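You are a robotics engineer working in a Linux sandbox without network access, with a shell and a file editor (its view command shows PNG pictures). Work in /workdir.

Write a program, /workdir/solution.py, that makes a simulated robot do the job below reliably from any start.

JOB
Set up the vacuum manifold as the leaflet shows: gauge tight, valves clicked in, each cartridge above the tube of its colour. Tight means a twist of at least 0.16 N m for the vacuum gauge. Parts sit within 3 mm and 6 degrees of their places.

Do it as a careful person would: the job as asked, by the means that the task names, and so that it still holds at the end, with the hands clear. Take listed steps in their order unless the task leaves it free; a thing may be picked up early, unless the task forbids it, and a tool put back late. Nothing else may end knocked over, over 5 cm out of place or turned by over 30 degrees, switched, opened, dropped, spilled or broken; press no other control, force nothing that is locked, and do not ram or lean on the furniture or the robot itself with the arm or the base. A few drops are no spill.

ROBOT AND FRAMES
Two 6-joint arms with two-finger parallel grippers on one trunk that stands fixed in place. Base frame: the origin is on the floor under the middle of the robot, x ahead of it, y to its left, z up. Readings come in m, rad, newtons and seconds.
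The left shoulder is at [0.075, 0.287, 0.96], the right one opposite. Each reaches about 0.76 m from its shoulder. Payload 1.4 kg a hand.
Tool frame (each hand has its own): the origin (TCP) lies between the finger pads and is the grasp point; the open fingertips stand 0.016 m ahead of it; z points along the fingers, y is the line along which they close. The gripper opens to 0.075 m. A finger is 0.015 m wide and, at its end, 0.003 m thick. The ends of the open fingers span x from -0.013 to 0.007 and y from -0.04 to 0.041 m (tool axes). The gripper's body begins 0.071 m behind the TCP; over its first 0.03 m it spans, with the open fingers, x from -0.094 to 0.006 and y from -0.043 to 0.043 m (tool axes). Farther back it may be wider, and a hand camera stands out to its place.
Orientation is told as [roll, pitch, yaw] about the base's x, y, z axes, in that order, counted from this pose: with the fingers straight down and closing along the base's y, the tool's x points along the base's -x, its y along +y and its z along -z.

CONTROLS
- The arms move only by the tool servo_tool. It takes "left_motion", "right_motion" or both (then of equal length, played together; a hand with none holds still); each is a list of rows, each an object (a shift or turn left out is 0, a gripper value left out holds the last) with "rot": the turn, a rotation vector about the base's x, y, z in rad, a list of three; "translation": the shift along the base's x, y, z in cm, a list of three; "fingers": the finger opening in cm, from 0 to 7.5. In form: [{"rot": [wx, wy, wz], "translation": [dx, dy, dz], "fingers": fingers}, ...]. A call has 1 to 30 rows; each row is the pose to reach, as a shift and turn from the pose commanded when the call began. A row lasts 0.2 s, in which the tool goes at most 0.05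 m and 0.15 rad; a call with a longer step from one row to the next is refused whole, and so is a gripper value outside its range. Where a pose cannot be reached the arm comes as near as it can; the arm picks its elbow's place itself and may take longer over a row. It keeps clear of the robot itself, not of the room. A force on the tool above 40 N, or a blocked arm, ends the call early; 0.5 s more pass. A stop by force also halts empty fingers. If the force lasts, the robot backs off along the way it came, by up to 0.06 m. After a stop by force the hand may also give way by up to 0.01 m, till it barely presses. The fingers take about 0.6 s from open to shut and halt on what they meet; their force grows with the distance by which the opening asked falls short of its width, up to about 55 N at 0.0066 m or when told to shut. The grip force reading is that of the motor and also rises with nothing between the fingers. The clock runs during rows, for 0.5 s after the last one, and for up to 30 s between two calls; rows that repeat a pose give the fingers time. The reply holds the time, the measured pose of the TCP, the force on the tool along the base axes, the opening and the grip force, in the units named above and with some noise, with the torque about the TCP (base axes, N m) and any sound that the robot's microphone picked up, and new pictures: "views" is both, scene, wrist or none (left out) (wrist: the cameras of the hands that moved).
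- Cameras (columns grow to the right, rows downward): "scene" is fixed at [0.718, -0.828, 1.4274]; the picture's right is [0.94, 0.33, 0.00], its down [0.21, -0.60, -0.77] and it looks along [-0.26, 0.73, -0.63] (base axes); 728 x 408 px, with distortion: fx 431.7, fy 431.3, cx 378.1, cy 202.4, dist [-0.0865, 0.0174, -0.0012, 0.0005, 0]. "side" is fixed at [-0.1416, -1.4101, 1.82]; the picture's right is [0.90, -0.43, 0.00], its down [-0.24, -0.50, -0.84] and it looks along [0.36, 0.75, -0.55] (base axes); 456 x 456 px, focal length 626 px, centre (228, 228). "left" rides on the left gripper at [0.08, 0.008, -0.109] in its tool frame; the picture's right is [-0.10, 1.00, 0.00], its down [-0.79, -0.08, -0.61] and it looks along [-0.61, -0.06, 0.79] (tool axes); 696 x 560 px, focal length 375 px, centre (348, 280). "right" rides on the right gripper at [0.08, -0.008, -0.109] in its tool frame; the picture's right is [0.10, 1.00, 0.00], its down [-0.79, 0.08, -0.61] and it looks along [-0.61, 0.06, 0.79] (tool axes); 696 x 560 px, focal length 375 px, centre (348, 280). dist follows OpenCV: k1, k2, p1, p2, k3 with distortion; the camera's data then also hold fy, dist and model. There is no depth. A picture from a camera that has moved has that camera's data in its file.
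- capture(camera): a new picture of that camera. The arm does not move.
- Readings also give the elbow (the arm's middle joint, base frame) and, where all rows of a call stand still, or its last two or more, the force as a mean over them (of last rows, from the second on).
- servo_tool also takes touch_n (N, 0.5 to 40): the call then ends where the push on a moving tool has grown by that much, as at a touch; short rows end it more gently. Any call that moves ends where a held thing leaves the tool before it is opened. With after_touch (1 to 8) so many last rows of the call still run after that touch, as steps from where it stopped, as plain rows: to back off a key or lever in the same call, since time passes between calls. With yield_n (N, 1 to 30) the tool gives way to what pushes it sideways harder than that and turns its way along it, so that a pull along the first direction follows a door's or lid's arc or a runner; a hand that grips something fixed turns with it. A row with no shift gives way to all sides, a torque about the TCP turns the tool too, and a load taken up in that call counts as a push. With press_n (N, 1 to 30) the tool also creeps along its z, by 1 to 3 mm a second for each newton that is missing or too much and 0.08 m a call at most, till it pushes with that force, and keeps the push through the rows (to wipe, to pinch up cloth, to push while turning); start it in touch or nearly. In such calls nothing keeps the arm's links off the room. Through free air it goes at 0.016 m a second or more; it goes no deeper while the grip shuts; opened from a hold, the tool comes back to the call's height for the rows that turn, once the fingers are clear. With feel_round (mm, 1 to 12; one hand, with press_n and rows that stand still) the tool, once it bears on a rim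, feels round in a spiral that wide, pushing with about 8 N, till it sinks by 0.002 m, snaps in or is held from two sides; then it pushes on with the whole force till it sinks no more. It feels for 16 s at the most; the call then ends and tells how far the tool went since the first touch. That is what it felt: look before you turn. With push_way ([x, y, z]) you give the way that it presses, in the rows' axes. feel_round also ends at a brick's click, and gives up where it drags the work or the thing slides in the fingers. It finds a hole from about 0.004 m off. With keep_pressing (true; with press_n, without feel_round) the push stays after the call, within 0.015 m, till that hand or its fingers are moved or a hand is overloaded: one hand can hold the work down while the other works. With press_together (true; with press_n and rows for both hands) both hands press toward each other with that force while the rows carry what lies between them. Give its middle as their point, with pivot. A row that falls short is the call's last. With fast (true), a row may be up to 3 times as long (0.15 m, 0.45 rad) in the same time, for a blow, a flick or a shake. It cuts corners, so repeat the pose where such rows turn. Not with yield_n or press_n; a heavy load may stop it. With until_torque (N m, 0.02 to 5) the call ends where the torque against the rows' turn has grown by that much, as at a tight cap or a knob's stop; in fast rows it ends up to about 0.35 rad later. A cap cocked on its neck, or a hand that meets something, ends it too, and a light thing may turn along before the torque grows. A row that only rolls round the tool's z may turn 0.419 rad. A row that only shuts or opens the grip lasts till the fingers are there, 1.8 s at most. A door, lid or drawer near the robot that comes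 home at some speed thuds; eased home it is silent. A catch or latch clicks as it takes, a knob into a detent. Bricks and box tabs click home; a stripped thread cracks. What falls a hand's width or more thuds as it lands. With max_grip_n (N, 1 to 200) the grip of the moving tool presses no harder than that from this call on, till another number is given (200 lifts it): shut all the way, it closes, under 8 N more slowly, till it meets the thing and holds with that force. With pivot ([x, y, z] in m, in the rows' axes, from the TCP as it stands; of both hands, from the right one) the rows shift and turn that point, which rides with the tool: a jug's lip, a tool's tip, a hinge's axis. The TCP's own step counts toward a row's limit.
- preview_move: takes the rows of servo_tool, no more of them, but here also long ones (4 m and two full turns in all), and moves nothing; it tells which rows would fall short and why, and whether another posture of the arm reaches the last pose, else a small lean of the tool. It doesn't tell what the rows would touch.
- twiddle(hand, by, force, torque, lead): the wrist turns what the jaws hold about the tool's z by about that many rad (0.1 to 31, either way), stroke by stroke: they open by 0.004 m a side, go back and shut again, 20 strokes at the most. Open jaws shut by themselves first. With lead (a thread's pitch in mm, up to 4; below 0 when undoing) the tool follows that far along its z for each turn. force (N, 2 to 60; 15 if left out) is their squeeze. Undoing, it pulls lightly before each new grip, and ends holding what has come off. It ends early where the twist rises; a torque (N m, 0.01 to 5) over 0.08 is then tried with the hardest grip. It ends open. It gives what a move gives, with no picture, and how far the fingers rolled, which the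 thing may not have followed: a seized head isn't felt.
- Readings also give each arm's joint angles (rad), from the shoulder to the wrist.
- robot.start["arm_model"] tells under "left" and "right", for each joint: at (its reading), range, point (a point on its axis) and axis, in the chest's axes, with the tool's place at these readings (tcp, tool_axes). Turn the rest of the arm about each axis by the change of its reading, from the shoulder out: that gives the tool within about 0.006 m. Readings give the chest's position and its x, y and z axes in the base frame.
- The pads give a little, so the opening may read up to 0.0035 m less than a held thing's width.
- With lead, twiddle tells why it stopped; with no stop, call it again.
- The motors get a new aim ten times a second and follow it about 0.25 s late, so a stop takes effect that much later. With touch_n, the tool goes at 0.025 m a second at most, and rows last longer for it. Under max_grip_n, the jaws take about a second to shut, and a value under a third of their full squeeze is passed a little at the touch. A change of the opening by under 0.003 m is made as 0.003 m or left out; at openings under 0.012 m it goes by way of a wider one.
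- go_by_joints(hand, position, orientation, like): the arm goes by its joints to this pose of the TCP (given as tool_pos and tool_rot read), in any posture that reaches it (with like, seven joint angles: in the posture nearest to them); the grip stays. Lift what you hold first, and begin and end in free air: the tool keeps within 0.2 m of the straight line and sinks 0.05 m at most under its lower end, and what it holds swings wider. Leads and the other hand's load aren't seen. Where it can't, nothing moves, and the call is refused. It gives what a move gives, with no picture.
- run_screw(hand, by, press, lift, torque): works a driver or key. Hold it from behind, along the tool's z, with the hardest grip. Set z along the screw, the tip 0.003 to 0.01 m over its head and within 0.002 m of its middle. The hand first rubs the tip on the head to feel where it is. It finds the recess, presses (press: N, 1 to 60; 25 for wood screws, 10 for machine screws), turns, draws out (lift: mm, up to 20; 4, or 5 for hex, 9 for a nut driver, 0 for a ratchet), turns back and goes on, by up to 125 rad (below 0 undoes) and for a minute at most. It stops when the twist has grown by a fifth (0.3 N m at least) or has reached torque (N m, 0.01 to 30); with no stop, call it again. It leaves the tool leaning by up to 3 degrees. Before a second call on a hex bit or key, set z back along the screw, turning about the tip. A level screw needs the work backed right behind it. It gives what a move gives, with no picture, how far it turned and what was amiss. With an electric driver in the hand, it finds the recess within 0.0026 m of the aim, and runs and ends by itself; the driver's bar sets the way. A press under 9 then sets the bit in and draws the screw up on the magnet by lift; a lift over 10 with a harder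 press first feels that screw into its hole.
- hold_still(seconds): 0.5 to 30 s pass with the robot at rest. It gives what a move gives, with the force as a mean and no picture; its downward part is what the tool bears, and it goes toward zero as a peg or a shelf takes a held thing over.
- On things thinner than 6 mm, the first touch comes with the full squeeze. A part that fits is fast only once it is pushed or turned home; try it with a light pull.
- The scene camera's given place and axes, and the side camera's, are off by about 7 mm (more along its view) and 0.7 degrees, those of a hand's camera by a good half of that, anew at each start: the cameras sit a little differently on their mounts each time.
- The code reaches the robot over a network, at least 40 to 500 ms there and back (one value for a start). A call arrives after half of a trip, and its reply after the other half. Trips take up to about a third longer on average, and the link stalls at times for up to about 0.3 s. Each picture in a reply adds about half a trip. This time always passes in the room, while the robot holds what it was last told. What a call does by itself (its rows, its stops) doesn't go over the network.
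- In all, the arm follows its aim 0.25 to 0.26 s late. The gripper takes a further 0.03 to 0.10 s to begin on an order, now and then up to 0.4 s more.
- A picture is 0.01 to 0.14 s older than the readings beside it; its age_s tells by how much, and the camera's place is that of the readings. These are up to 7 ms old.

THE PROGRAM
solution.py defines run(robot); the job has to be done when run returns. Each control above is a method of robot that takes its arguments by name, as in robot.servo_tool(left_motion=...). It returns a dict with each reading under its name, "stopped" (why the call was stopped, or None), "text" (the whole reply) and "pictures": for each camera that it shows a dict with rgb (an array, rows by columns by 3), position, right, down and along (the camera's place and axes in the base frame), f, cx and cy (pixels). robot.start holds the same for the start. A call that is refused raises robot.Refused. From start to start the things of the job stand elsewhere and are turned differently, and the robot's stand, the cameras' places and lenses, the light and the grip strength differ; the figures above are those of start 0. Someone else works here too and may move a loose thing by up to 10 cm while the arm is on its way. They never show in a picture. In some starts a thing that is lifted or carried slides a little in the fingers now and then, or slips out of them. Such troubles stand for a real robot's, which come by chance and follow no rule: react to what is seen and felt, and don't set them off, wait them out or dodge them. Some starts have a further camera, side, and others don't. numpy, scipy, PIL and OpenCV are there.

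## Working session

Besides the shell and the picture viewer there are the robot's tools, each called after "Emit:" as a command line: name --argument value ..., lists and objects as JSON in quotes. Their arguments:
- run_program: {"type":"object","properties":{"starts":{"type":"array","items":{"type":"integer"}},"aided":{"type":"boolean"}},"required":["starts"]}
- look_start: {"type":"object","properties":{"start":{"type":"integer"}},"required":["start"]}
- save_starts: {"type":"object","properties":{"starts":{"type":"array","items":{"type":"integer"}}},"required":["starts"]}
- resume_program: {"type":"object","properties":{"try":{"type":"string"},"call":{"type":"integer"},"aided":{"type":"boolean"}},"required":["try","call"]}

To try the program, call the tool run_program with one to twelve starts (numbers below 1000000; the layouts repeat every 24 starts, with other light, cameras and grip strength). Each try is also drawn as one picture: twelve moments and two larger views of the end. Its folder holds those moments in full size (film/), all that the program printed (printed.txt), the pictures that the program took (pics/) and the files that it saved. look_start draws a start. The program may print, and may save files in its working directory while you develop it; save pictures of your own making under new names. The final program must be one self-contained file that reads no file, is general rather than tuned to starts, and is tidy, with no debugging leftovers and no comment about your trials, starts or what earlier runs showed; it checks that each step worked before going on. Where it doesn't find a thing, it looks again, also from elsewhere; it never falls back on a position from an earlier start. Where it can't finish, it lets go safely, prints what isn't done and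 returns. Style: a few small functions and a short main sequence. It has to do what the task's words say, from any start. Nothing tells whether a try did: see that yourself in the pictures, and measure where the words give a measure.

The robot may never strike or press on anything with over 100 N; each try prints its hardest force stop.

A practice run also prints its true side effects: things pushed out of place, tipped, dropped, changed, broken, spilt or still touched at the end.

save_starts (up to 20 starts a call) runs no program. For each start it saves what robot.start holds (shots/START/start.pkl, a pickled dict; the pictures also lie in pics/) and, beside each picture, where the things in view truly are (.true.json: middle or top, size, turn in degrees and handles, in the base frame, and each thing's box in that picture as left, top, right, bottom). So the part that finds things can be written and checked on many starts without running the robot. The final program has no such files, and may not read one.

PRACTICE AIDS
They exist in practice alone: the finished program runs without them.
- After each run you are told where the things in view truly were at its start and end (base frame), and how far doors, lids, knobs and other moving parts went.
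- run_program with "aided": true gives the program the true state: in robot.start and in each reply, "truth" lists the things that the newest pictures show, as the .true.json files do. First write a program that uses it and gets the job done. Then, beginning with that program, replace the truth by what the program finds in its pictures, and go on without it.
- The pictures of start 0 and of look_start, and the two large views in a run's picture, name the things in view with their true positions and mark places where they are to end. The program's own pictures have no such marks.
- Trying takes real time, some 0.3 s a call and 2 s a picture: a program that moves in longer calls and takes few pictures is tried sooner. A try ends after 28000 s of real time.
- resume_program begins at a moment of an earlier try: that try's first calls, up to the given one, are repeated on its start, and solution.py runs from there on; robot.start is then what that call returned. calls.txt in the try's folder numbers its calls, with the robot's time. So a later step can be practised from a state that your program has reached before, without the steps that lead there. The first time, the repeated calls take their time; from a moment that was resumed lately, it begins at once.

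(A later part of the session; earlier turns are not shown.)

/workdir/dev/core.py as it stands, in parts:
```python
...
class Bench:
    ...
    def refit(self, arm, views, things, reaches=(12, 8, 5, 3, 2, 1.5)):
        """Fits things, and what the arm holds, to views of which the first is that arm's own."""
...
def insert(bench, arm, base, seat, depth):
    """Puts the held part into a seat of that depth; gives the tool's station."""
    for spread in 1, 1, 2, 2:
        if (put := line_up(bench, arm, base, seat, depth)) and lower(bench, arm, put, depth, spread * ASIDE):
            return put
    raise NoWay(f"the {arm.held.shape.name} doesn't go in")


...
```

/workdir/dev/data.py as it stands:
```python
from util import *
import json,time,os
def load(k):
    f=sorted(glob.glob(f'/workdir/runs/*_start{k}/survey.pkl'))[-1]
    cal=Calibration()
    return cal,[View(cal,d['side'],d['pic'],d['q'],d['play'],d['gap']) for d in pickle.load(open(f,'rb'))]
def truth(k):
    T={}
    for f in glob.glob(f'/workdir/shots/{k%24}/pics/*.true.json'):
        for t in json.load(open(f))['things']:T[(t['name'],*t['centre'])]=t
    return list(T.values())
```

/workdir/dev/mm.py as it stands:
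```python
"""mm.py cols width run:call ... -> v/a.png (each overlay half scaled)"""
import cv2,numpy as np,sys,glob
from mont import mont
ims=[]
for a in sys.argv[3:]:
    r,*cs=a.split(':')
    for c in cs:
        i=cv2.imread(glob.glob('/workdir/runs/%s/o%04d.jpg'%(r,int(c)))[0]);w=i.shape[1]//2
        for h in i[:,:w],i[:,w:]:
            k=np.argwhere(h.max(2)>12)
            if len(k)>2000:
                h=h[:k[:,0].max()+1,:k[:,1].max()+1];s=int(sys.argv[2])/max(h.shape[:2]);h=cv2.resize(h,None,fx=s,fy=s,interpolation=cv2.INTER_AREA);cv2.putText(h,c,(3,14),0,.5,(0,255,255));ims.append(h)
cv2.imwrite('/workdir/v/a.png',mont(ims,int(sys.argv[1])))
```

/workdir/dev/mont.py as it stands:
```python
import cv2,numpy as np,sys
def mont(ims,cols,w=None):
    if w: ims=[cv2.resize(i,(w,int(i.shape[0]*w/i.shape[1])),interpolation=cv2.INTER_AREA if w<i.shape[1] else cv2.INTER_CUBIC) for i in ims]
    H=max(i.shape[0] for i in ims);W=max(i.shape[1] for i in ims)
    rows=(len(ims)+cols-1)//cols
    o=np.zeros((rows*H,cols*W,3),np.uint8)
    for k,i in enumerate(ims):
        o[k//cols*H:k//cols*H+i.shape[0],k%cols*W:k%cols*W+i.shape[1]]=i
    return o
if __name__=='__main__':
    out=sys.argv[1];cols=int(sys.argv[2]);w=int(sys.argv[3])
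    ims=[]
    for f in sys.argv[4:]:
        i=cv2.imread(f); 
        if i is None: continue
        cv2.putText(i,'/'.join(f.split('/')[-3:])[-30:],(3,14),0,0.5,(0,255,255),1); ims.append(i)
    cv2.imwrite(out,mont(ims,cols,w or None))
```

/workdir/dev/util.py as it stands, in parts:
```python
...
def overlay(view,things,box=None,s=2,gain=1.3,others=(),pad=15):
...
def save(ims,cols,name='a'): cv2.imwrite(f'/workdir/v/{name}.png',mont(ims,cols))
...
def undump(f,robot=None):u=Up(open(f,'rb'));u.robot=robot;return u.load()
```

Emit:
run_program --starts '[0,3,4,5,6,7,11,12,14,19]' --aided true

```text
start 0: the program ran to its end; ended at 2616 s after 1009 calls; force stops 0; side effects: vm column blue is still touched; picture: runs/036_start0/film.png
truly, at the start (base frame, m): collection rack middle [0.39, -0.043, 0.786], turned -83.0 degrees; manifold cover middle [0.453, 0.272, 0.765], turned 175.0 degrees; collection tube middle [0.496, -0.339, 0.783], turned -90.0 degrees; sorbent cartridge middle [0.452, -0.46, 0.748], turned -20.0 degrees; collection tube middle [0.497, -0.219, 0.783], turned -90.0 degrees; sorbent cartridge middle [0.615, -0.321, 0.748], turned 68.0 degrees; collection tube middle [0.495, -0.379, 0.783], turned -90.0 degrees; sorbent cartridge middle [0.339, -0.234, 0.748], turned 109.0 degrees; collection tube middle [0.496, -0.259, 0.783], turned -90.0 degrees; sorbent cartridge middle [0.589, -0.218, 0.748], turned 165.0 degrees; collection tube middle [0.496, -0.299, 0.783], turned -90.0 degrees; sorbent cartridge middle [0.373, -0.335, 0.748], turned -28.0 degrees; vacuum gauge middle [0.675, 0.284, 0.755], turned 133.0 degrees; flow valve middle [0.609, -0.42, 0.747], turned 141.0 degrees; flow valve middle [0.37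, -0.288, 0.747], turned -24.0 degrees; flow valve middle [0.515, -0.185, 0.747], turned -1.0 degrees
truly, at the end (base frame, m): collection rack middle [0.488, 0.005, 0.797], turned -90.0 degrees; manifold cover middle [0.489, 0.006, 0.848], turned -90.0 degrees; collection tube middle [0.488, 0.065, 0.794], turned -29.0 degrees; sorbent cartridge middle [0.489, 0.066, 0.922], turned 137.0 degrees; collection tube middle [0.488, 0.034, 0.794], turned -58.0 degrees; sorbent cartridge middle [0.489, 0.036, 0.922], turned 158.0 degrees; collection tube middle [0.488, 0.005, 0.794], turned -45.0 degrees; sorbent cartridge middle [0.489, 0.006, 0.922], turned 119.0 degrees; collection tube middle [0.487, -0.025, 0.794], turned -58.0 degrees; sorbent cartridge middle [0.234, -0.418, 0.962], turned 70.0 degrees; collection tube middle [0.487, -0.056, 0.794], turned -76.0 degrees; sorbent cartridge middle [0.373, -0.335, 0.748], turned -28.0 degrees; vacuum gauge middle [0.489, -0.104, 0.879], turned 43.0 degrees; flow valve middle [0.489, 0.036, 0.881], turned -148.0 degrees; flow valve middle [0.49, 0.066, 0.881], turned -173.0 degrees; flow valve middle [0.489, -0.054, 0.881], turned 132.0 degrees
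assemble: the valve isn't where it was
assemble: the valve isn't where it was
assemble: something holds the right arm back
assemble: the blue cartridge isn't where it was
assemble: the right arm can't reach that far
assemble: the blue cartridge isn't where it was
assemble: the right arm can't reach that far
assemble: something holds the right arm back
assemble: something holds the right arm back
assemble: given up
push_back: something holds the right arm back
push_back: something holds the right arm back

start 3: the program ran to its end; ended at 2579 s after 928 calls; force stops 0; side effects: none; picture: runs/036_start3/film.png
truly, at the start (base frame, m): collection rack middle [0.396, 0.06, 0.786], turned -85.0 degrees; manifold cover middle [0.504, 0.416, 0.765], turned -170.0 degrees; collection tube middle [0.525, -0.296, 0.783], turned -92.0 degrees; sorbent cartridge middle [0.643, -0.268, 0.748], turned 128.0 degrees; collection tube middle [0.53, -0.176, 0.783], turned -92.0 degrees; sorbent cartridge middle [0.637, -0.161, 0.748], turned -18.0 degrees; collection tube middle [0.524, -0.336, 0.783], turned -92.0 degrees; sorbent cartridge middle [0.618, -0.367, 0.748], turned 159.0 degrees; collection tube middle [0.528, -0.216, 0.783], turned -92.0 degrees; sorbent cartridge middle [0.439, -0.308, 0.748], turned -172.0 degrees; collection tube middle [0.527, -0.256, 0.783], turned -92.0 degrees; sorbent cartridge middle [0.375, -0.16, 0.748], turned 98.0 degrees; vacuum gauge middle [0.611, 0.156, 0.755], turned 85.0 degrees; flow valve middle [0.613, -0.005, 0.747], turned 4.0 degrees; flow valve middle [0.542, -0.429, 0.747], turned -69.0 degrees; flow valve middle [0.307, 0.002, 0.747], turned -164.0 degrees
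truly, at the end (base frame, m): collection rack middle [0.482, 0.052, 0.797], turned -90.0 degrees; manifold cover middle [0.483, 0.052, 0.848], turned -90.0 degrees; collection tube middle [0.482, 0.112, 0.794], turned -69.0 degrees; sorbent cartridge middle [0.483, 0.112, 0.922], turned 157.0 degrees; collection tube middle [0.482, 0.081, 0.794], turned -44.0 degrees; sorbent cartridge middle [0.483, 0.082, 0.922], turned 93.0 degrees; collection tube middle [0.482, 0.052, 0.794], turned -59.0 degrees; sorbent cartridge middle [0.483, 0.052, 0.922], turned -40.0 degrees; collection tube middle [0.482, 0.022, 0.794], turned -45.0 degrees; sorbent cartridge middle [0.483, 0.022, 0.922], turned 178.0 degrees; collection tube middle [0.482, -0.008, 0.794], turned -60.0 degrees; sorbent cartridge middle [0.482, -0.008, 0.922], turned 134.0 degrees; vacuum gauge middle [0.483, -0.058, 0.879], turned 41.0 degrees; flow valve middle [0.483, 0.022, 0.881], turned 124.0 degrees; flow valve middle [0.483, 0.082, 0.881], turned 166.0 degrees; flow valve middle [0.483, -0.008, 0.881], turned -130.0 degrees
assemble: the cover isn't where it was
assemble: the tank isn't where it was
assemble: the green cartridge isn't where it was
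assemble: the green cartridge has slipped out of the hand

start 4: the program ran to its end; ended at 2707 s after 886 calls; force stops 0; side effects: none; picture: runs/036_start4/film.png
truly, at the start (base frame, m): collection rack middle [0.355, 0.193, 0.786], turned 98.0 degrees; manifold cover middle [0.497, 0.42, 0.765], turned 171.0 degrees; collection tube middle [0.495, -0.24, 0.783], turned -90.0 degrees; sorbent cartridge middle [0.586, 0.142, 0.748], turned 149.0 degrees; collection tube middle [0.495, -0.12, 0.783], turned -90.0 degrees; sorbent cartridge middle [0.35, -0.11, 0.748], turned -88.0 degrees; collection tube middle [0.495, -0.28, 0.783], turned -90.0 degrees; sorbent cartridge middle [0.342, -0.226, 0.748], turned -52.0 degrees; collection tube middle [0.495, -0.16, 0.783], turned -90.0 degrees; sorbent cartridge middle [0.614, -0.213, 0.748], turned -101.0 degrees; collection tube middle [0.495, -0.2, 0.783], turned -90.0 degrees; sorbent cartridge middle [0.386, -0.178, 0.748], turned -176.0 degrees; vacuum gauge middle [0.563, 0.279, 0.755], turned 29.0 degrees; flow valve middle [0.506, -0.335, 0.747], turned -32.0 degrees; flow valve middle [0.344, -0.147, 0.747], turned 24.0 degrees; flow valve middle [0.557, -0.341, 0.747], turned 69.0 degrees
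truly, at the end (base frame, m): collection rack middle [0.484, 0.104, 0.797], turned 90.0 degrees; manifold cover middle [0.485, 0.106, 0.848], turned -89.0 degrees; collection tube middle [0.483, 0.164, 0.794], turned -30.0 degrees; sorbent cartridge middle [0.484, 0.165, 0.922], turned 33.0 degrees; collection tube middle [0.484, 0.134, 0.794], turned -75.0 degrees; sorbent cartridge middle [0.485, 0.135, 0.922], turned 134.0 degrees; collection tube middle [0.484, 0.104, 0.794], turned -39.0 degrees; sorbent cartridge middle [0.485, 0.106, 0.922], turned 87.0 degrees; collection tube middle [0.484, 0.074, 0.794], turned -31.0 degrees; sorbent cartridge middle [0.485, 0.076, 0.922], turned -162.0 degrees; collection tube middle [0.484, 0.044, 0.794], turned -59.0 degrees; sorbent cartridge middle [0.485, 0.046, 0.922], turned 175.0 degrees; vacuum gauge middle [0.486, -0.004, 0.879], turned 15.0 degrees; flow valve middle [0.485, 0.106, 0.881], turned 154.0 degrees; flow valve middle [0.485, 0.136, 0.881], turned -170.0 degrees; flow valve middle [0.484, 0.166, 0.881], turned -153.0 degrees
assemble: the tank isn't where it was
assemble: the cover isn't where it was
assemble: the grip on the valve failed

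start 5: the program ran to its end; ended at 2272 s after 880 calls; force stops 0; side effects: none; picture: runs/036_start5/film.png
truly, at the start (base frame, m): collection rack middle [0.424, 0.077, 0.786], turned -84.0 degrees; manifold cover middle [0.588, 0.303, 0.765], turned -75.0 degrees; collection tube middle [0.545, -0.34, 0.783], turned -90.0 degrees; sorbent cartridge middle [0.362, -0.043, 0.748], turned -20.0 degrees; collection tube middle [0.545, -0.22, 0.783], turned -90.0 degrees; sorbent cartridge middle [0.454, -0.217, 0.748], turned -16.0 degrees; collection tube middle [0.545, -0.38, 0.783], turned -90.0 degrees; sorbent cartridge middle [0.584, -0.422, 0.748], turned 102.0 degrees; collection tube middle [0.545, -0.26, 0.783], turned -90.0 degrees; sorbent cartridge middle [0.641, 0.086, 0.748], turned -170.0 degrees; collection tube middle [0.545, -0.3, 0.783], turned -90.0 degrees; sorbent cartridge middle [0.545, -0.469, 0.748], turned 112.0 degrees; vacuum gauge middle [0.462, 0.271, 0.755], turned -162.0 degrees; flow valve middle [0.696, -0.118, 0.747], turned 72.0 degrees; flow valve middle [0.641, -0.26, 0.747], turned 144.0 degrees; flow valve middle [0.41, -0.315, 0.747], turned 152.0 degrees
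truly, at the end (base frame, m): collection rack middle [0.546, 0.008, 0.797], turned -89.0 degrees; manifold cover middle [0.548, 0.009, 0.848], turned -90.0 degrees; collection tube middle [0.545, 0.069, 0.794], turned 16.0 degrees; sorbent cartridge middle [0.547, 0.069, 0.922], turned 19.0 degrees; collection tube middle [0.545, 0.038, 0.794], turned -59.0 degrees; sorbent cartridge middle [0.548, 0.039, 0.922], turned 149.0 degrees; collection tube middle [0.546, 0.008, 0.794], turned -40.0 degrees; sorbent cartridge middle [0.548, 0.009, 0.922], turned 109.0 degrees; collection tube middle [0.547, -0.022, 0.794], turned -59.0 degrees; sorbent cartridge middle [0.548, -0.02, 0.922], turned 132.0 degrees; collection tube middle [0.547, -0.052, 0.794], turned -35.0 degrees; sorbent cartridge middle [0.548, -0.05, 0.922], turned 179.0 degrees; vacuum gauge middle [0.549, -0.101, 0.879], turned 123.0 degrees; flow valve middle [0.548, 0.009, 0.881], turned 125.0 degrees; flow valve middle [0.548, -0.051, 0.881], turned 138.0 degrees; flow valve middle [0.548, 0.039, 0.881], turned -134.0 degrees
assemble: the tank isn't where it was
assemble: the grip on the yellow cartridge failed

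start 6: the program ran to its end; ended at 2579 s after 989 calls; force stops 2, the hardest at 40 N; side effects: none; picture: runs/036_start6/film.png
truly, at the start (base frame, m): collection rack middle [0.394, 0.174, 0.786], turned -85.0 degrees; manifold cover middle [0.566, 0.463, 0.765], turned -109.0 degrees; collection tube middle [0.516, -0.192, 0.783], turned -92.0 degrees; sorbent cartridge middle [0.638, -0.036, 0.748], turned -173.0 degrees; collection tube middle [0.52, -0.072, 0.783], turned -92.0 degrees; sorbent cartridge middle [0.497, -0.318, 0.748], turned -30.0 degrees; collection tube middle [0.515, -0.232, 0.783], turned -92.0 degrees; sorbent cartridge middle [0.348, -0.064, 0.748], turned -42.0 degrees; collection tube middle [0.519, -0.112, 0.783], turned -92.0 degrees; sorbent cartridge middle [0.304, 0.06, 0.747], turned -45.0 degrees; collection tube middle [0.517, -0.152, 0.783], turned -92.0 degrees; sorbent cartridge middle [0.403, -0.09, 0.748], turned 0.0 degrees; vacuum gauge middle [0.36, 0.415, 0.755], turned 56.0 degrees; flow valve middle [0.66, -0.083, 0.747], turned 174.0 degrees; flow valve middle [0.302, 0.123, 0.747], turned -15.0 degrees; flow valve middle [0.61, -0.084, 0.747], turned -68.0 degrees
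truly, at the end (base frame, m): collection rack middle [0.492, 0.157, 0.797], turned -87.0 degrees; manifold cover middle [0.492, 0.157, 0.848], turned -87.0 degrees; collection tube middle [0.488, 0.217, 0.794], turned -54.0 degrees; sorbent cartridge middle [0.49, 0.217, 0.922], turned 26.0 degrees; collection tube middle [0.49, 0.187, 0.794], turned -27.0 degrees; sorbent cartridge middle [0.491, 0.187, 0.922], turned 133.0 degrees; collection tube middle [0.492, 0.157, 0.794], turned -48.0 degrees; sorbent cartridge middle [0.492, 0.157, 0.922], turned 104.0 degrees; collection tube middle [0.493, 0.127, 0.794], turned -58.0 degrees; sorbent cartridge middle [0.493, 0.127, 0.922], turned 102.0 degrees; collection tube middle [0.495, 0.097, 0.794], turned -88.0 degrees; sorbent cartridge middle [0.495, 0.097, 0.922], turned 65.0 degrees; vacuum gauge middle [0.497, 0.047, 0.879], turned -31.0 degrees; flow valve middle [0.494, 0.127, 0.881], turned 158.0 degrees; flow valve middle [0.491, 0.187, 0.881], turned -169.0 degrees; flow valve middle [0.495, 0.097, 0.881], turned 143.0 degrees
assemble: the grip on the valve failed
assemble: the grip on the valve failed
assemble: the grip on the valve failed
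assemble: the grip on the valve failed
assemble: the valve isn't where it was
assemble: the left arm was stopped: stopped in row 8 (left hand): the force on the tool passed its limit at 40 N (the readings are from after the stop); the commanded pose is now the measured one
assemble: the left arm was stopped: stopped in row 5 (left hand): the force on the tool passed its limit at 40 N (the readings are from after the stop); the commanded pose is now the measured one

start 7: the program ran to its end; ended at 2838 s after 1016 calls; force stops 1, the hardest at 40 N; side effects: none; picture: runs/036_start7/film.png
truly, at the start (base frame, m): collection rack middle [0.448, 0.135, 0.786], turned -89.0 degrees; manifold cover middle [0.567, 0.406, 0.765], turned -30.0 degrees; collection tube middle [0.545, -0.24, 0.783], turned -90.0 degrees; sorbent cartridge middle [0.403, -0.27, 0.748], turned 16.0 degrees; collection tube middle [0.545, -0.12, 0.783], turned -90.0 degrees; sorbent cartridge middle [0.421, -0.209, 0.748], turned 4.0 degrees; collection tube middle [0.545, -0.28, 0.783], turned -90.0 degrees; sorbent cartridge middle [0.44, -0.221, 0.756], turned 62.0 degrees; collection tube middle [0.545, -0.16, 0.783], turned -90.0 degrees; sorbent cartridge middle [0.426, -0.348, 0.748], turned 177.0 degrees; collection tube middle [0.545, -0.2, 0.783], turned -90.0 degrees; sorbent cartridge middle [0.487, -0.343, 0.748], turned -64.0 degrees; vacuum gauge middle [0.369, 0.29, 0.755], turned 19.0 degrees; flow valve middle [0.372, -0.172, 0.747], turned -168.0 degrees; flow valve middle [0.452, -0.064, 0.747], turned 165.0 degrees; flow valve middle [0.424, -0.043, 0.747], turned 53.0 degrees
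truly, at the end (base frame, m): collection rack middle [0.53, 0.107, 0.797], turned -89.0 degrees; manifold cover middle [0.531, 0.107, 0.848], turned -90.0 degrees; collection tube middle [0.529, 0.167, 0.794], turned -32.0 degrees; sorbent cartridge middle [0.53, 0.167, 0.922], turned -174.0 degrees; collection tube middle [0.53, 0.137, 0.794], turned -43.0 degrees; sorbent cartridge middle [0.531, 0.137, 0.922], turned -175.0 degrees; collection tube middle [0.53, 0.107, 0.794], turned -60.0 degrees; sorbent cartridge middle [0.531, 0.107, 0.922], turned 99.0 degrees; collection tube middle [0.531, 0.077, 0.794], turned -95.0 degrees; sorbent cartridge middle [0.531, 0.077, 0.922], turned 89.0 degrees; collection tube middle [0.531, 0.047, 0.794], turned -56.0 degrees; sorbent cartridge middle [0.531, 0.047, 0.922], turned -177.0 degrees; vacuum gauge middle [0.532, -0.003, 0.879], turned -41.0 degrees; flow valve middle [0.531, 0.167, 0.881], turned -136.0 degrees; flow valve middle [0.531, 0.107, 0.881], turned -137.0 degrees; flow valve middle [0.531, 0.077, 0.881], turned -137.0 degrees
assemble: the rack isn't where it was
assemble: the tank isn't where it was
assemble: the right arm finds no free way
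assemble: the green cartridge isn't where it was
assemble: the left arm was stopped: stopped in row 7 (left hand): the force on the tool passed its limit at 40 N (the readings are from after the stop); the commanded pose is now the measured one

start 11: the program ran to its end; ended at 2187 s after 841 calls; force stops 0; side effects: none; picture: runs/036_start11/film.png
truly, at the start (base frame, m): collection rack middle [0.381, -0.063, 0.786], turned 79.0 degrees; manifold cover middle [0.573, 0.255, 0.765], turned -97.0 degrees; collection tube middle [0.495, -0.39, 0.783], turned -90.0 degrees; sorbent cartridge middle [0.397, -0.337, 0.748], turned -21.0 degrees; collection tube middle [0.495, -0.27, 0.783], turned -90.0 degrees; sorbent cartridge middle [0.596, -0.368, 0.757], turned 121.0 degrees; collection tube middle [0.495, -0.43, 0.783], turned -90.0 degrees; sorbent cartridge middle [0.609, -0.047, 0.748], turned 0.0 degrees; collection tube middle [0.495, -0.31, 0.783], turned -90.0 degrees; sorbent cartridge middle [0.435, -0.505, 0.748], turned -12.0 degrees; collection tube middle [0.495, -0.35, 0.783], turned -90.0 degrees; sorbent cartridge middle [0.626, -0.099, 0.748], turned -43.0 degrees; vacuum gauge middle [0.357, 0.129, 0.755], turned 99.0 degrees; flow valve middle [0.359, -0.431, 0.747], turned -19.0 degrees; flow valve middle [0.604, -0.278, 0.747], turned 150.0 degrees; flow valve middle [0.36, -0.371, 0.747], turned -132.0 degrees
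truly, at the end (base frame, m): collection rack middle [0.489, -0.048, 0.797], turned 91.0 degrees; manifold cover middle [0.491, -0.048, 0.848], turned -88.0 degrees; collection tube middle [0.488, 0.012, 0.794], turned -54.0 degrees; sorbent cartridge middle [0.489, 0.012, 0.922], turned 130.0 degrees; collection tube middle [0.489, -0.018, 0.794], turned -42.0 degrees; sorbent cartridge middle [0.49, -0.018, 0.922], turned 74.0 degrees; collection tube middle [0.49, -0.048, 0.794], turned -30.0 degrees; sorbent cartridge middle [0.491, -0.048, 0.922], turned 116.0 degrees; collection tube middle [0.49, -0.078, 0.794], turned -43.0 degrees; sorbent cartridge middle [0.492, -0.078, 0.922], turned 112.0 degrees; collection tube middle [0.49, -0.108, 0.794], turned -30.0 degrees; sorbent cartridge middle [0.493, -0.108, 0.922], turned 171.0 degrees; vacuum gauge middle [0.494, -0.158, 0.879], turned 102.0 degrees; flow valve middle [0.491, -0.048, 0.881], turned 131.0 degrees; flow valve middle [0.493, -0.108, 0.881], turned 138.0 degrees; flow valve middle [0.489, 0.012, 0.881], turned -123.0 degrees
assemble: the grip on the valve failed
assemble: the grip on the valve failed
assemble: the valve isn't where it was
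assemble: something holds the right arm back

start 12: the program ran to its end; ended at 3235 s after 1242 calls; force stops 0; side effects: none; picture: runs/036_start12/film.png
truly, at the start (base frame, m): collection rack middle [0.365, -0.015, 0.786], turned -88.0 degrees; manifold cover middle [0.58, 0.331, 0.765], turned 167.0 degrees; collection tube middle [0.495, -0.34, 0.783], turned -90.0 degrees; sorbent cartridge middle [0.579, -0.231, 0.748], turned 175.0 degrees; collection tube middle [0.495, -0.22, 0.783], turned -90.0 degrees; sorbent cartridge middle [0.369, -0.369, 0.748], turned -127.0 degrees; collection tube middle [0.495, -0.38, 0.783], turned -90.0 degrees; sorbent cartridge middle [0.649, -0.268, 0.748], turned 72.0 degrees; collection tube middle [0.495, -0.26, 0.783], turned -90.0 degrees; sorbent cartridge middle [0.378, -0.209, 0.748], turned -5.0 degrees; collection tube middle [0.495, -0.3, 0.783], turned -90.0 degrees; sorbent cartridge middle [0.605, -0.037, 0.748], turned -19.0 degrees; vacuum gauge middle [0.473, 0.196, 0.755], turned -73.0 degrees; flow valve middle [0.627, -0.395, 0.747], turned 52.0 degrees; flow valve middle [0.509, -0.427, 0.747], turned 119.0 degrees; flow valve middle [0.474, -0.18, 0.747], turned 148.0 degrees
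truly, at the end (base frame, m): collection rack middle [0.485, 0.004, 0.797], turned -92.0 degrees; manifold cover middle [0.484, 0.005, 0.848], turned -91.0 degrees; collection tube middle [0.488, 0.064, 0.794], turned -65.0 degrees; sorbent cartridge middle [0.485, 0.065, 0.922], turned 158.0 degrees; collection tube middle [0.486, 0.034, 0.794], turned -46.0 degrees; sorbent cartridge middle [0.485, 0.035, 0.922], turned -158.0 degrees; collection tube middle [0.486, 0.003, 0.794], turned -35.0 degrees; sorbent cartridge middle [0.484, 0.006, 0.922], turned 99.0 degrees; collection tube middle [0.484, -0.027, 0.794], turned -81.0 degrees; sorbent cartridge middle [0.484, -0.024, 0.922], turned 113.0 degrees; collection tube middle [0.483, -0.057, 0.794], turned -38.0 degrees; sorbent cartridge middle [0.483, -0.054, 0.922], turned 165.0 degrees; vacuum gauge middle [0.482, -0.105, 0.879], turned -163.0 degrees; flow valve middle [0.486, 0.065, 0.881], turned -77.0 degrees; flow valve middle [0.485, 0.035, 0.881], turned -122.0 degrees; flow valve middle [0.483, -0.055, 0.881], turned 33.0 degrees
assemble: the tank isn't where it was
assemble: the tank isn't where it was
assemble: the tank isn't where it was
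assemble: the tank isn't where it was
assemble: something holds the right arm back
assemble: something holds the right arm back
assemble: no hand gets at the valve
assemble: no hand gets at the valve
assemble: the grip on the valve failed
assemble: something holds the right arm back
assemble: the grip on the red cartridge failed
assemble: the red cartridge isn't where it was

start 14: the program ran to its end; ended at 1796 s after 613 calls; force stops 0; side effects: vm column blue is still touched; picture: runs/036_start14/film.png
truly, at the start (base frame, m): collection rack middle [0.359, -0.059, 0.786], turned -89.0 degrees; manifold cover middle [0.461, 0.172, 0.765], turned 8.0 degrees; collection tube middle [0.504, -0.405, 0.783], turned -91.0 degrees; sorbent cartridge middle [0.437, -0.516, 0.748], turned -180.0 degrees; collection tube middle [0.506, -0.285, 0.783], turned -91.0 degrees; sorbent cartridge middle [0.597, -0.459, 0.748], turned 12.0 degrees; collection tube middle [0.503, -0.445, 0.783], turned -91.0 degrees; sorbent cartridge middle [0.62, -0.108, 0.748], turned 54.0 degrees; collection tube middle [0.505, -0.325, 0.783], turned -91.0 degrees; sorbent cartridge middle [0.452, -0.404, 0.786], turned 146.0 degrees; collection tube middle [0.504, -0.365, 0.783], turned -91.0 degrees; sorbent cartridge middle [0.564, -0.498, 0.748], turned 78.0 degrees; vacuum gauge middle [0.407, 0.318, 0.755], turned 99.0 degrees; flow valve middle [0.393, -0.38, 0.747], turned -66.0 degrees; flow valve middle [0.363, -0.488, 0.747], turned -52.0 degrees; flow valve middle [0.467, -0.235, 0.747], turned 83.0 degrees
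truly, at the end (base frame, m): collection rack middle [0.485, -0.049, 0.797], turned -89.0 degrees; manifold cover middle [0.485, -0.05, 0.848], turned -90.0 degrees; collection tube middle [0.484, 0.011, 0.794], turned -14.0 degrees; sorbent cartridge middle [0.437, -0.516, 0.748], turned -180.0 degrees; collection tube middle [0.485, -0.019, 0.794], turned -43.0 degrees; sorbent cartridge middle [0.597, -0.459, 0.748], turned 12.0 degrees; collection tube middle [0.485, -0.049, 0.794], turned -25.0 degrees; sorbent cartridge middle [0.62, -0.108, 0.748], turned 54.0 degrees; collection tube middle [0.485, -0.079, 0.794], turned -45.0 degrees; sorbent cartridge middle [0.302, -0.451, 0.99], turned 73.0 degrees; collection tube middle [0.485, -0.109, 0.794], turned -58.0 degrees; sorbent cartridge middle [0.564, -0.498, 0.748], turned 78.0 degrees; vacuum gauge middle [0.484, -0.16, 0.879], turned 84.0 degrees; flow valve middle [0.485, 0.01, 0.881], turned -77.0 degrees; flow valve middle [0.485, -0.02, 0.881], turned 144.0 degrees; flow valve middle [0.467, -0.235, 0.747], turned 83.0 degrees
assemble: the tank isn't where it was
assemble: something holds the right arm back
assemble: the grip on the valve failed
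assemble: something holds the right arm back
assemble: something holds the right arm back
assemble: something holds the right arm back
assemble: something holds the right arm back
assemble: the grip on the valve failed
assemble: something holds the right arm back
assemble: given up

start 19: the program ran to its end; ended at 2897 s after 1025 calls; force stops 0; side effects: none; picture: runs/036_start19/film.png
truly, at the start (base frame, m): collection rack middle [0.365, 0.086, 0.786], turned -87.0 degrees; manifold cover middle [0.562, 0.429, 0.765], turned -88.0 degrees; collection tube middle [0.454, -0.278, 0.783], turned -107.0 degrees; sorbent cartridge middle [0.642, -0.192, 0.748], turned -167.0 degrees; collection tube middle [0.489, -0.163, 0.783], turned -107.0 degrees; sorbent cartridge middle [0.339, -0.163, 0.748], turned 101.0 degrees; collection tube middle [0.443, -0.316, 0.783], turned -107.0 degrees; sorbent cartridge middle [0.612, 0.003, 0.748], turned -72.0 degrees; collection tube middle [0.477, -0.201, 0.783], turned -107.0 degrees; sorbent cartridge middle [0.466, -0.37, 0.748], turned -88.0 degrees; collection tube middle [0.466, -0.239, 0.783], turned -107.0 degrees; sorbent cartridge middle [0.622, -0.221, 0.754], turned -99.0 degrees; vacuum gauge middle [0.443, 0.443, 0.755], turned 51.0 degrees; flow valve middle [0.588, -0.325, 0.747], turned 73.0 degrees; flow valve middle [0.376, -0.205, 0.747], turned 82.0 degrees; flow valve middle [0.643, -0.06, 0.747], turned -35.0 degrees
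truly, at the end (base frame, m): collection rack middle [0.482, 0.101, 0.797], turned -88.0 degrees; manifold cover middle [0.482, 0.101, 0.848], turned -88.0 degrees; collection tube middle [0.48, 0.161, 0.794], turned -56.0 degrees; sorbent cartridge middle [0.48, 0.161, 0.922], turned -161.0 degrees; collection tube middle [0.481, 0.13, 0.794], turned -149.0 degrees; sorbent cartridge middle [0.481, 0.131, 0.922], turned 79.0 degrees; collection tube middle [0.481, 0.1, 0.794], turned -42.0 degrees; sorbent cartridge middle [0.482, 0.101, 0.922], turned 61.0 degrees; collection tube middle [0.482, 0.071, 0.794], turned -179.0 degrees; sorbent cartridge middle [0.483, 0.072, 0.922], turned 100.0 degrees; collection tube middle [0.483, 0.04, 0.794], turned -106.0 degrees; sorbent cartridge middle [0.483, 0.042, 0.922], turned -72.0 degrees; vacuum gauge middle [0.485, -0.009, 0.879], turned 22.0 degrees; flow valve middle [0.483, 0.071, 0.881], turned 144.0 degrees; flow valve middle [0.484, 0.041, 0.881], turned 52.0 degrees; flow valve middle [0.481, 0.161, 0.881], turned 112.0 degrees
assemble: the left arm was stopped: stopped in row 4 (left hand): the held thing left the tool; the commanded pose is now the measured one
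assemble: the right arm was stopped: stopped in row 15 (right hand): the held thing left the tool; the commanded pose is now the measured one
assemble: the right arm can't reach that far
assemble: the valve lies badly in the hand
assemble: the valve has slipped out of the hand
assemble: the purple cartridge isn't where it was
```

```bash
cd /workdir; awk 'NR%14==1' dev/mem.txt | cut -c1-100; pkill -f "sleep 30"; for k in 0 3 4 5 6 7 11 12 14 19; do echo "== $k"; grep -E "TROUBLE|END|stock" runs/036_start$k/log.txt | sed 's/ [0-9]*s [0-9]*s [0-9]*s\]//; s/<persist.*//; s/stopped in row.*@/@/; s/TROUBLE //' | cut -c1-150; done
```

```text
09:31:49 391 3593  0.84
09:38:52 1932 2052 222 221 221 221 221 204 203 203 202 201  10.31
09:45:53 2023 1960 242 236 235 225 225 224 221 205 198 195  0.92
09:52:54 2090 1893 310 242 236 228 225 224 221 218 205 196  1.29
09:59:55 2150 1834 310 256 242 241 236 224 224 221 205 196  0.45
10:06:55 2064 1919 262 260 242 229 224 224 221 216 205 196  0.68
10:13:56 2104 1879 264 260 244 237 224 224 221 220 213 203  0.98
10:20:57 1936 2047 264 260 244 224 224 224 220 213 213  0.78
10:27:57 1968 2016 273 264 260 224 224 221 220 213 198  0.60
10:34:57 1788 2196 273 269 268 264 260 237 231  0.47
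10:41:58 649 3335 293  0.16
10:48:58 615 3368 293  0.26
== 0
[50 stock 24 missing ()
[380 Astray the valve isn't where it was @ spot<approach<grasp<take<fetch<mount<assemble
[428 stock 23 missing ()
[549 Astray the valve isn't where it was @ spot<approach<grasp<take<fetch<mount<assemble
[591 stock 20 missing ()
[799 Trouble something holds the right arm back @ settle<approach<grasp<take<fetch<mount<assemble
[801 Astray the blue cartridge isn't where it was @ spot<approach<grasp<take<fetch<mount<assemble
[851 stock 23 missing ()
[854 NoWay the right arm can't reach that far @ reach<glide<settle<approach<grasp<take<fetch<mount<assemble
[856 Astray the blue cartridge isn't where it was @ spot<approach<grasp<take<fetch<mount<assemble
[902 stock 22 missing ()
[904 NoWay the right arm can't reach that far @ reach<glide<approach<grasp<take<fetch<mount<assemble
[911 Trouble something holds the right arm back @ settle<approach<grasp<take<fetch<mount<assemble
[918 Trouble something holds the right arm back @ settle<approach<grasp<take<fetch<mount<assemble
[953 Trouble something holds the right arm back @ settle<approach<push_end<push_back
[976 Trouble something holds the right arm back @ settle<approach<push_end<push_back
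[1009 END (blue cartridge purple cartridge)
== 3
[50 stock 24 missing ()
[211 Astray the cover isn't where it was @ spot<approach<grasp<take<relocate<fetch<mount<assemble
[259 stock 23 missing ()
[271 Astray the tank isn't where it was @ line_up<insert<mount<assemble
[293 stock 10 missing ()
[683 Astray the green cartridge isn't where it was @ spot<approach<grasp<take<fetch<mount<assemble
[733 stock 24 missing ()
[740 Astray the green cartridge has slipped out of the hand @ play_rows<glide<lift<take<fetch<mount<assemble
[788 stock 23 missing ()
[928 END ()
== 4
[50 stock 24 missing ()
[97 Astray the tank isn't where it was @ spot<approach<grasp<draw_near<assemble
[144 stock 23 missing ()
[287 Astray the cover isn't where it was @ spot<approach<grasp<take<fetch<mount<assemble
[341 stock 26 missing ()
[454 Trouble the grip on the valve failed @ grasp<take<fetch<mount<assemble
[886 END ()
== 5
[50 stock 24 missing ()
[108 Astray the tank isn't where it was @ spot<approach<grasp<draw_near<assemble
[148 stock 19 missing ()
[653 Trouble the grip on the yellow cartridge failed @ grasp<take<fetch<mount<assemble
[880 END ()
== 6
[50 stock 24 missing ()
[332 Trouble the grip on the valve failed @ grasp<take<fetch<mount<assemble
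[425 Trouble the grip on the valve failed @ grasp<take<fetch<mount<assemble
[433 Trouble the grip on the valve failed @ grasp<take<fetch<mount<assemble
[443 Trouble the grip on the valve failed @ grasp<take<fetch<mount<assemble
[445 Astray the valve isn't where it was @ spot<approach<grasp<take<fetch<mount<assemble
[491 stock 22 missing ()
[831 Astray the left arm was stopped: @ play_rows<glide<slide<push_end<push_back<assemble
[876 stock 22 missing ()
[889 Astray the left arm was stopped: @ play_rows<glide<slide<push_end<push_back<assemble
[934 stock 22 missing ()
[989 END ()
== 7
[50 stock 24 missing ()
[52 Astray the rack isn't where it was @ spot<approach<grasp<take<fetch<mount<assemble
[106 stock 26 missing ()
[162 Astray the tank isn't where it was @ spot<approach<grasp<draw_near<assemble
[202 stock 19 missing ()
[669 NoWay the right arm finds no free way @ travel<line_up<insert<mount<assemble
[705 Astray the green cartridge isn't where it was @ spot<approach<grasp<take<fetch<mount<assemble
[752 stock 22 missing ()
[870 Astray the left arm was stopped: @ play_rows<glide<slide<push_end<push_back<assemble
[917 stock 22 missing ()
[1016 END ()
== 11
[50 stock 24 missing ()
[463 Trouble the grip on the valve failed @ grasp<take<fetch<mount<assemble
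[473 Trouble the grip on the valve failed @ grasp<take<fetch<mount<assemble
[475 Astray the valve isn't where it was @ spot<approach<grasp<take<fetch<mount<assemble
[528 stock 25 missing ()
[721 Trouble something holds the right arm back @ settle<approach<grasp<take<fetch<mount<assemble
[841 END ()
== 12
[50 stock 24 missing ()
[78 Astray the tank isn't where it was @ spot<approach<grasp<draw_near<assemble
[125 stock 23 missing ()
[127 Astray the tank isn't where it was @ spot<approach<grasp<draw_near<assemble
[175 stock 23 missing ()
[178 Astray the tank isn't where it was @ spot<approach<grasp<draw_near<assemble
[228 stock 24 missing ()
[230 Astray the tank isn't where it was @ spot<approach<grasp<draw_near<assemble
[274 stock 21 missing ()
[584 Trouble something holds the right arm back @ settle<approach<grasp<take<fetch<mount<assemble
[751 Trouble something holds the right arm back @ settle<approach<grasp<take<fetch<mount<assemble
[812 Astray no hand gets at the valve @ relocate<fetch<mount<assemble
[860 stock 23 missing ()
[866 Astray no hand gets at the valve @ relocate<fetch<mount<assemble
[914 stock 23 missing ()
[924 Trouble the grip on the valve failed @ grasp<take<fetch<mount<assemble
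[931 Trouble something holds the right arm back @ settle<approach<grasp<take<fetch<mount<assemble
[987 Trouble the grip on the red cartridge failed @ grasp<take<relocate<fetch<mount<assemble
[989 Astray the red cartridge isn't where it was @ spot<approach<grasp<take<relocate<fetch<mount<assemble
[1037 stock 23 missing ()
[1242 END ()
== 14
[50 stock 24 missing ()
[77 Astray the tank isn't where it was @ spot<approach<grasp<draw_near<assemble
[125 stock 23 missing ()
[413 Trouble something holds the right arm back @ settle<approach<grasp<take<fetch<mount<assemble
[506 Trouble the grip on the valve failed @ grasp<take<fetch<mount<assemble
[513 Trouble something holds the right arm back @ settle<approach<grasp<take<fetch<mount<assemble
[520 Trouble something holds the right arm back @ settle<approach<grasp<take<fetch<mount<assemble
[527 Trouble something holds the right arm back @ settle<approach<grasp<take<fetch<mount<assemble
[534 Trouble something holds the right arm back @ settle<approach<grasp<take<fetch<mount<assemble
[543 Trouble the grip on the valve failed @ grasp<take<fetch<mount<assemble
[550 Trouble something holds the right arm back @ settle<approach<grasp<take<fetch<mount<assemble
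[613 END (red cartridge yellow cartridge green cartridge blue cartridge purple cartridge valve valve valve)
== 19
[50 stock 24 missing ()
[314 Astray the left arm was stopped: @ play_rows<glide<twists<screw<mount<assemble
[363 stock 22 missing ()
[379 Astray the right arm was stopped: @ play_rows<glide<twists<screw<mount<assemble
[430 stock 23 missing ()
[564 NoWay the right arm can't reach that far @ reach<glide<approach<grasp<take<fetch<mount<assemble
[573 NoWay the valve lies badly in the hand @ line_up<insert<mount<assemble
[588 Astray the valve has slipped out of the hand @ play_rows<look<look<take<fetch<mount<assemble
[639 stock 24 missing ()
[849 Astray the purple cartridge isn't where it was @ spot<approach<grasp<take<fetch<mount<assemble
[897 stock 23 missing ()
[1025 END ()
```

```bash
cd /workdir; grep found runs/036_start14/log.txt | cut -c1-150 | head -30; cut -c1-200 runs/036_start14/log.txt | sed 's/ [0-9]*s [0-9]*s [0-9]*s\]//' | awk '{n=substr($1,2)+0} n>=400 && n<=415 || n>=498 && n<=555'
```

```text
[50 113s 267s 41s] found leaflet 1 [0.826 -0.048 0.89] 1 [0 -0 0]
[50 113s 283s 44s] found gauge 0.89 [0.383 0.322 0.755] 1 [0 0 0]
[50 113s 286s 45s] found red tube 0.85 [0.486 -0.401 0.783] 1 [0 -0 0]
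[50 113s 290s 46s] found yellow tube 0.95 [0.487 -0.28 0.783] 1 [0 -0 0]
[50 113s 292s 46s] found green tube 0.75 [0.486 -0.441 0.782] 1 [0 -0 0]
[50 113s 295s 47s] found blue tube 0.82 [0.487 -0.32 0.783] 1 [0 -0 0]
[50 113s 296s 47s] found purple tube 0.77 [0.486 -0.361 0.782] 1 [0 -0 0]
[50 113s 327s 53s] found red cartridge 0.86 [0.419 -0.513 0.747] 0.03 [0 -0 0]
[50 113s 358s 59s] found yellow cartridge 0.9 [0.58 -0.455 0.748] 0.013 [0 -0 0]
[50 113s 390s 65s] found green cartridge 0.83 [0.601 -0.103 0.749] 0.036 [0 -0 0]
[50 113s 429s 73s] found blue cartridge 0.75 [0.434 -0.4 0.786] 1 [0 -0 0]
[50 113s 461s 79s] found purple cartridge 0.82 [0.548 -0.495 0.747] 0.019 [0 -0 0]
[50 113s 504s 88s] found valve 0.99 [0.448 -0.232 0.747] -0 [0 -0 0]
[50 113s 504s 88s] found valve 0.96 [0.353 -0.434 0.747] 0 [0 -0 0]
[50 113s 504s 88s] found valve 0.96 [0.374 -0.377 0.747] -0 [0 -0 0]
[50 113s 504s 88s] found valve 0.94 [0.345 -0.485 0.747] -0 [0 -0 0]
[50 113s 504s 88s] found valve 0.76 [0.403 -0.277 0.747] 0 [0 -0 0]
[406 seated gauge True 0.75 157 [-1.6 -0.3 0.4] [-0.127 -0.475 0]
[406 CHECKPOINT mount valve
[406 plan valve right 5.42 [0 0 21] 1.15 3.7
[408 spot 1 60 [-1.2 -0.1 0] [-0 0 -0.028]
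[410   settle [14.7 1.2 14.2]
[411   settle [13.6 1.7 13.6]
[412   settle [13.5 0.9 12.9]
[413 TROUBLE Trouble something holds the right arm back @ settle<approach<grasp<take<fetch<mount<assemble<persist
[413 CHECKPOINT mount valve
[413 plan valve right 1.4 [0 0 24] 0.33 0.36
[415 spot 1 43 [-1.3 1 0] [-0 -0 -0.398]
[498 seated valve True 1 43 [0.081 0.175 0.212] [-0.136 -0.095 -0]
[498 CHECKPOINT mount valve
[498 plan valve right 11.97 [0 0 21] 0.62 10.06
[500 spot 0.68 51 [0.4 -1.7 -0] [-0 0 0.745]
[502   settle [-0.5 0.6 1.1]
[503 grip 23.8 [2.1 6.8 1.6]
[506 TROUBLE Trouble the grip on the valve failed @ grasp<take<fetch<mount<assemble<persist
[506 CHECKPOINT mount valve
[506 plan valve right 6.93 [0 0 21] 0.86 5.22
[508 spot 0.98 61 [0.594 0.092 0.019] [-0 0 -0.176]
[510   settle [13.1 -0.1 24.6]
[511   settle [12.3 -0.5 23.6]
[512   settle [12.1 -1.8 22.5]
[513 TROUBLE Trouble something holds the right arm back @ settle<approach<grasp<take<fetch<mount<assemble<persist
[513 CHECKPOINT mount valve
[513 plan valve right 7.68 [0 0 21] 1.15 3.7
[515 spot 1 63 [0.127 -0.005 0.019] [-0 0 0.185]
[517   settle [14 0.8 14.1]
[518   settle [14.6 0.2 13.3]
[519   settle [14.8 -0.9 12.9]
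[520 TROUBLE Trouble something holds the right arm back @ settle<approach<grasp<take<fetch<mount<assemble<persist
[520 CHECKPOINT mount valve
[520 plan valve right 8.95 [0 0 21] 0.86 5.24
[522 spot 0.98 61 [0.038 0.191 0.015] [-0 0 -0.012]
[524   settle [12.1 1.2 24.1]
[525   settle [11.1 -0.4 23.8]
[526   settle [1.7 -4.9 26]
[527 TROUBLE Trouble something holds the right arm back @ settle<approach<grasp<take<fetch<mount<assemble<persist
[527 CHECKPOINT mount valve
[527 plan valve right 9.68 [0 0 21] 1.15 3.69
[529 spot 1 60 [-0.077 -0.531 0.011] [-0 0 0.043]
[531   settle [14.5 0.4 14]
[532   settle [15.5 -0.1 13.3]
[533   settle [15.1 -1.1 12.9]
[534 TROUBLE Trouble something holds the right arm back @ settle<approach<grasp<take<fetch<mount<assemble<persist
[534 CHECKPOINT mount valve
[534 plan valve right 10 [0 0 21] 0.62 7.98
[536 spot 1 51 [-0.164 0.539 0.015] [-0.001 0.001 0.311]
[538   settle [0.3 -1.4 0.7]
[539   settle [-0.086 0.742 -0.015]
[540 grip 23.8 [0.504 0.1 -0.329]
[543 TROUBLE Trouble the grip on the valve failed @ grasp<take<fetch<mount<assemble<persist
[543 CHECKPOINT mount valve
[543 plan valve right 10.96 [0 0 21] 0.86 5.24
[545 spot 0.98 61 [0.564 0.735 0.018] [-0 0 -0.433]
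[547   settle [12.4 2 23.6]
[548   settle [10.1 -0.3 23.8]
[549   settle [3.6 -3.8 25.2]
[550 TROUBLE Trouble something holds the right arm back @ settle<approach<grasp<take<fetch<mount<assemble<persist
[550 push back 65.17 72.26 [-68.7 -0.7]
[551 plan tank right 0.76 [-100 -47.5 50] 0.57 0.19
[553 spot 0.41 214 [-3.1 -1.7 -0] [0.014 -0.029 0.084]
[555   settle [1 -1.5 0.7]
```

```bash
cd /workdir; python3 dev/mm.py 4 400 036_start14:408:501:508:515:522:529:536:545 2>&1 | tail -1; ls runs/036_start14/o0[45]*.jpg | tr '\n' ' ' | sed 's/runs.036_start14.//g'
```

```text
IndexError: list index out of range
o0406.jpg o0408.jpg o0415.jpg o0420.jpg o0426.jpg o0429.jpg o0440.jpg o0443.jpg o0454.jpg o0456.jpg o0463.jpg o0470.jpg o0474.jpg o0484.jpg o0487.jpg o0498.jpg o0500.jpg o0508.jpg o0515.jpg o0522.jpg o0529.jpg o0536.jpg o0545.jpg o0553.jpg o0566.jpg o0569.jpg o0580.jpg o0583.jpg o0595.jpg o0598.jpg 
```

```bash
cd /workdir; cat dev/util.py | sed -n 1,45p; python3 - <<'E'
import cv2,sys
sys.path.insert(0,'dev')
from mont import mont
import os
print(os.listdir('runs/036_start14/pics')[:5],len(os.listdir('runs/036_start14/pics')))
E
```

```text
import sys,glob,pickle;sys.path.insert(0,'/workdir/dev')
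from core import *
from mont import mont
np.set_printoptions(precision=4,suppress=True,linewidth=170)
COL={'any':(255,0,255),'dark':(0,255,255),'light':(0,0,255)}
def overlay(view,things,box=None,s=2,gain=1.3,others=(),pad=15):
    E=[visible_edges(view,t,list(things)+list(others)) for t in things]
    P=np.vstack([view.project(e[0]) for e in E]);L=np.concatenate([e[2] for e in E])
    if box is None:
        if not len(P):return np.zeros((10,10,3),np.uint8)
        a=np.maximum(P.min(0)-pad,0).astype(int);b=(P.max(0)+pad).astype(int);box=(*a,*b)
    x0,y0,x1,y1=box
    im=view.rgb[y0:y1,x0:x1,::-1]
    if s>50: s=s/max(im.shape[:2])
    o=cv2.convertScaleAbs(cv2.resize(im,None,fx=s,fy=s,interpolation=cv2.INTER_CUBIC),alpha=gain)
    for p,l in zip(P,L):cv2.circle(o,tuple((((p-[x0,y0]+.5)*s-.5)*16).astype(int).tolist()),16,COL.get(l,(0,255,0)),-1,cv2.LINE_AA,4)
    return o
def save(ims,cols,name='a'): cv2.imwrite(f'/workdir/v/{name}.png',mont(ims,cols))
def recs(run): return [pickle.load(open(f,'rb')) for f in sorted(glob.glob(f'/workdir/runs/{run}*/rec_*.pkl'))]
def fit_shape(make,P,free,pairs,reach=3,iters=3):
    """pairs: (view,thing) ; make(P)->Shape"""
    for it in range(iters):
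        sh=make(P);meas=[]
        for v,t in pairs:
            t.shape=sh;p,n,l=visible_edges(v,t,())
            if len(p)<3:meas.append(None);continue
            o,s=edge_offsets(v,p,n,l,reach);k=s>0.3
            meas.append(((v.project(p)+n*o[:,None])[k],n[k],v.project(p)[k],s[k]))
        def res(P):
            sh=make(P);out=[]
            for (v,t),m in zip(pairs,meas):
                if m is None:continue
                t.shape=sh;p,n,l=visible_edges(v,t,());u=v.project(p)
                if not len(u):out.append(np.zeros(len(m[0])));continue
                d=m[2][:,None]-u[None];c=np.abs((d*n[None]).sum(2))*4+norm(d,axis=2)+30*(1-m[1]@n.T);j=c.argmin(1)
                out.append(np.where(c.min(1)<6,((m[0]-u[j])*n[j]).sum(1),np.nan))
            return np.concatenate(out)
        r=res(P);J=np.array([(res({**P,k:P[k]+0.1})-r)/0.1 for k in free]).T;J[~(np.abs(J)<8)]=0;r=np.nan_to_num(r,nan=9);d=np.zeros(len(free))
        for _ in range(5):
            w=1/(1+((r+J@d)/(0.25*reach))**2)**1.5;H=(J.T*w)@J+np.eye(len(free))*.5;d=-np.linalg.solve(H,(J.T*w)@r)
        for k,x in zip(free,d):P[k]+=x
    for v,t in pairs:t.shape=make(P)
    print({k:round(float(P[k]),2) for k in free},'med',np.median(np.abs(r)).round(2),len(r))
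def ortho(V,things=(),box=(.75,.2,.55,-.6),g=.001,z=TABLE+.007):
    x,y=np.meshgrid(np.arange(box[0],box[1],-g),np.arange(box[2],box[3],-g),indexing='ij');G=np.dstack([x,y,x*0+z]);S=[]
['213_right.png', '136_right.png', '321_left.json', '459_right.png', '014_left.png'] 306
```

```bash
cd /workdir/dev; cat > fv.py <<'E'
"""fv.py cols width run:call:... -> full pictures with all things overlaid"""
from data import *
core.log=lambda *a,**k:0
ims=[]
for a in sys.argv[3:]:
    r,*cs=a.split(':')
    for c in cs:
        b,arm,views,things,tr=undump(glob.glob('/workdir/runs/%s/fit%04d.pkl'%(r,int(c)))[0])
        b.refit(arm,views,things)
        for v in views:
            if arm.held:arm.held.holder=views[0]
            w=int(sys.argv[2]);i=overlay(v,b.things,box=(0,0,696,560),s=w/696,gain=1.4);cv2.putText(i,c,(3,14),0,.5,(0,255,255));ims.append(i)
save(ims,int(sys.argv[1]))
E
python3 fv.py 2 696 036_start14:408:500:508:536
```

```text
(no output)
```

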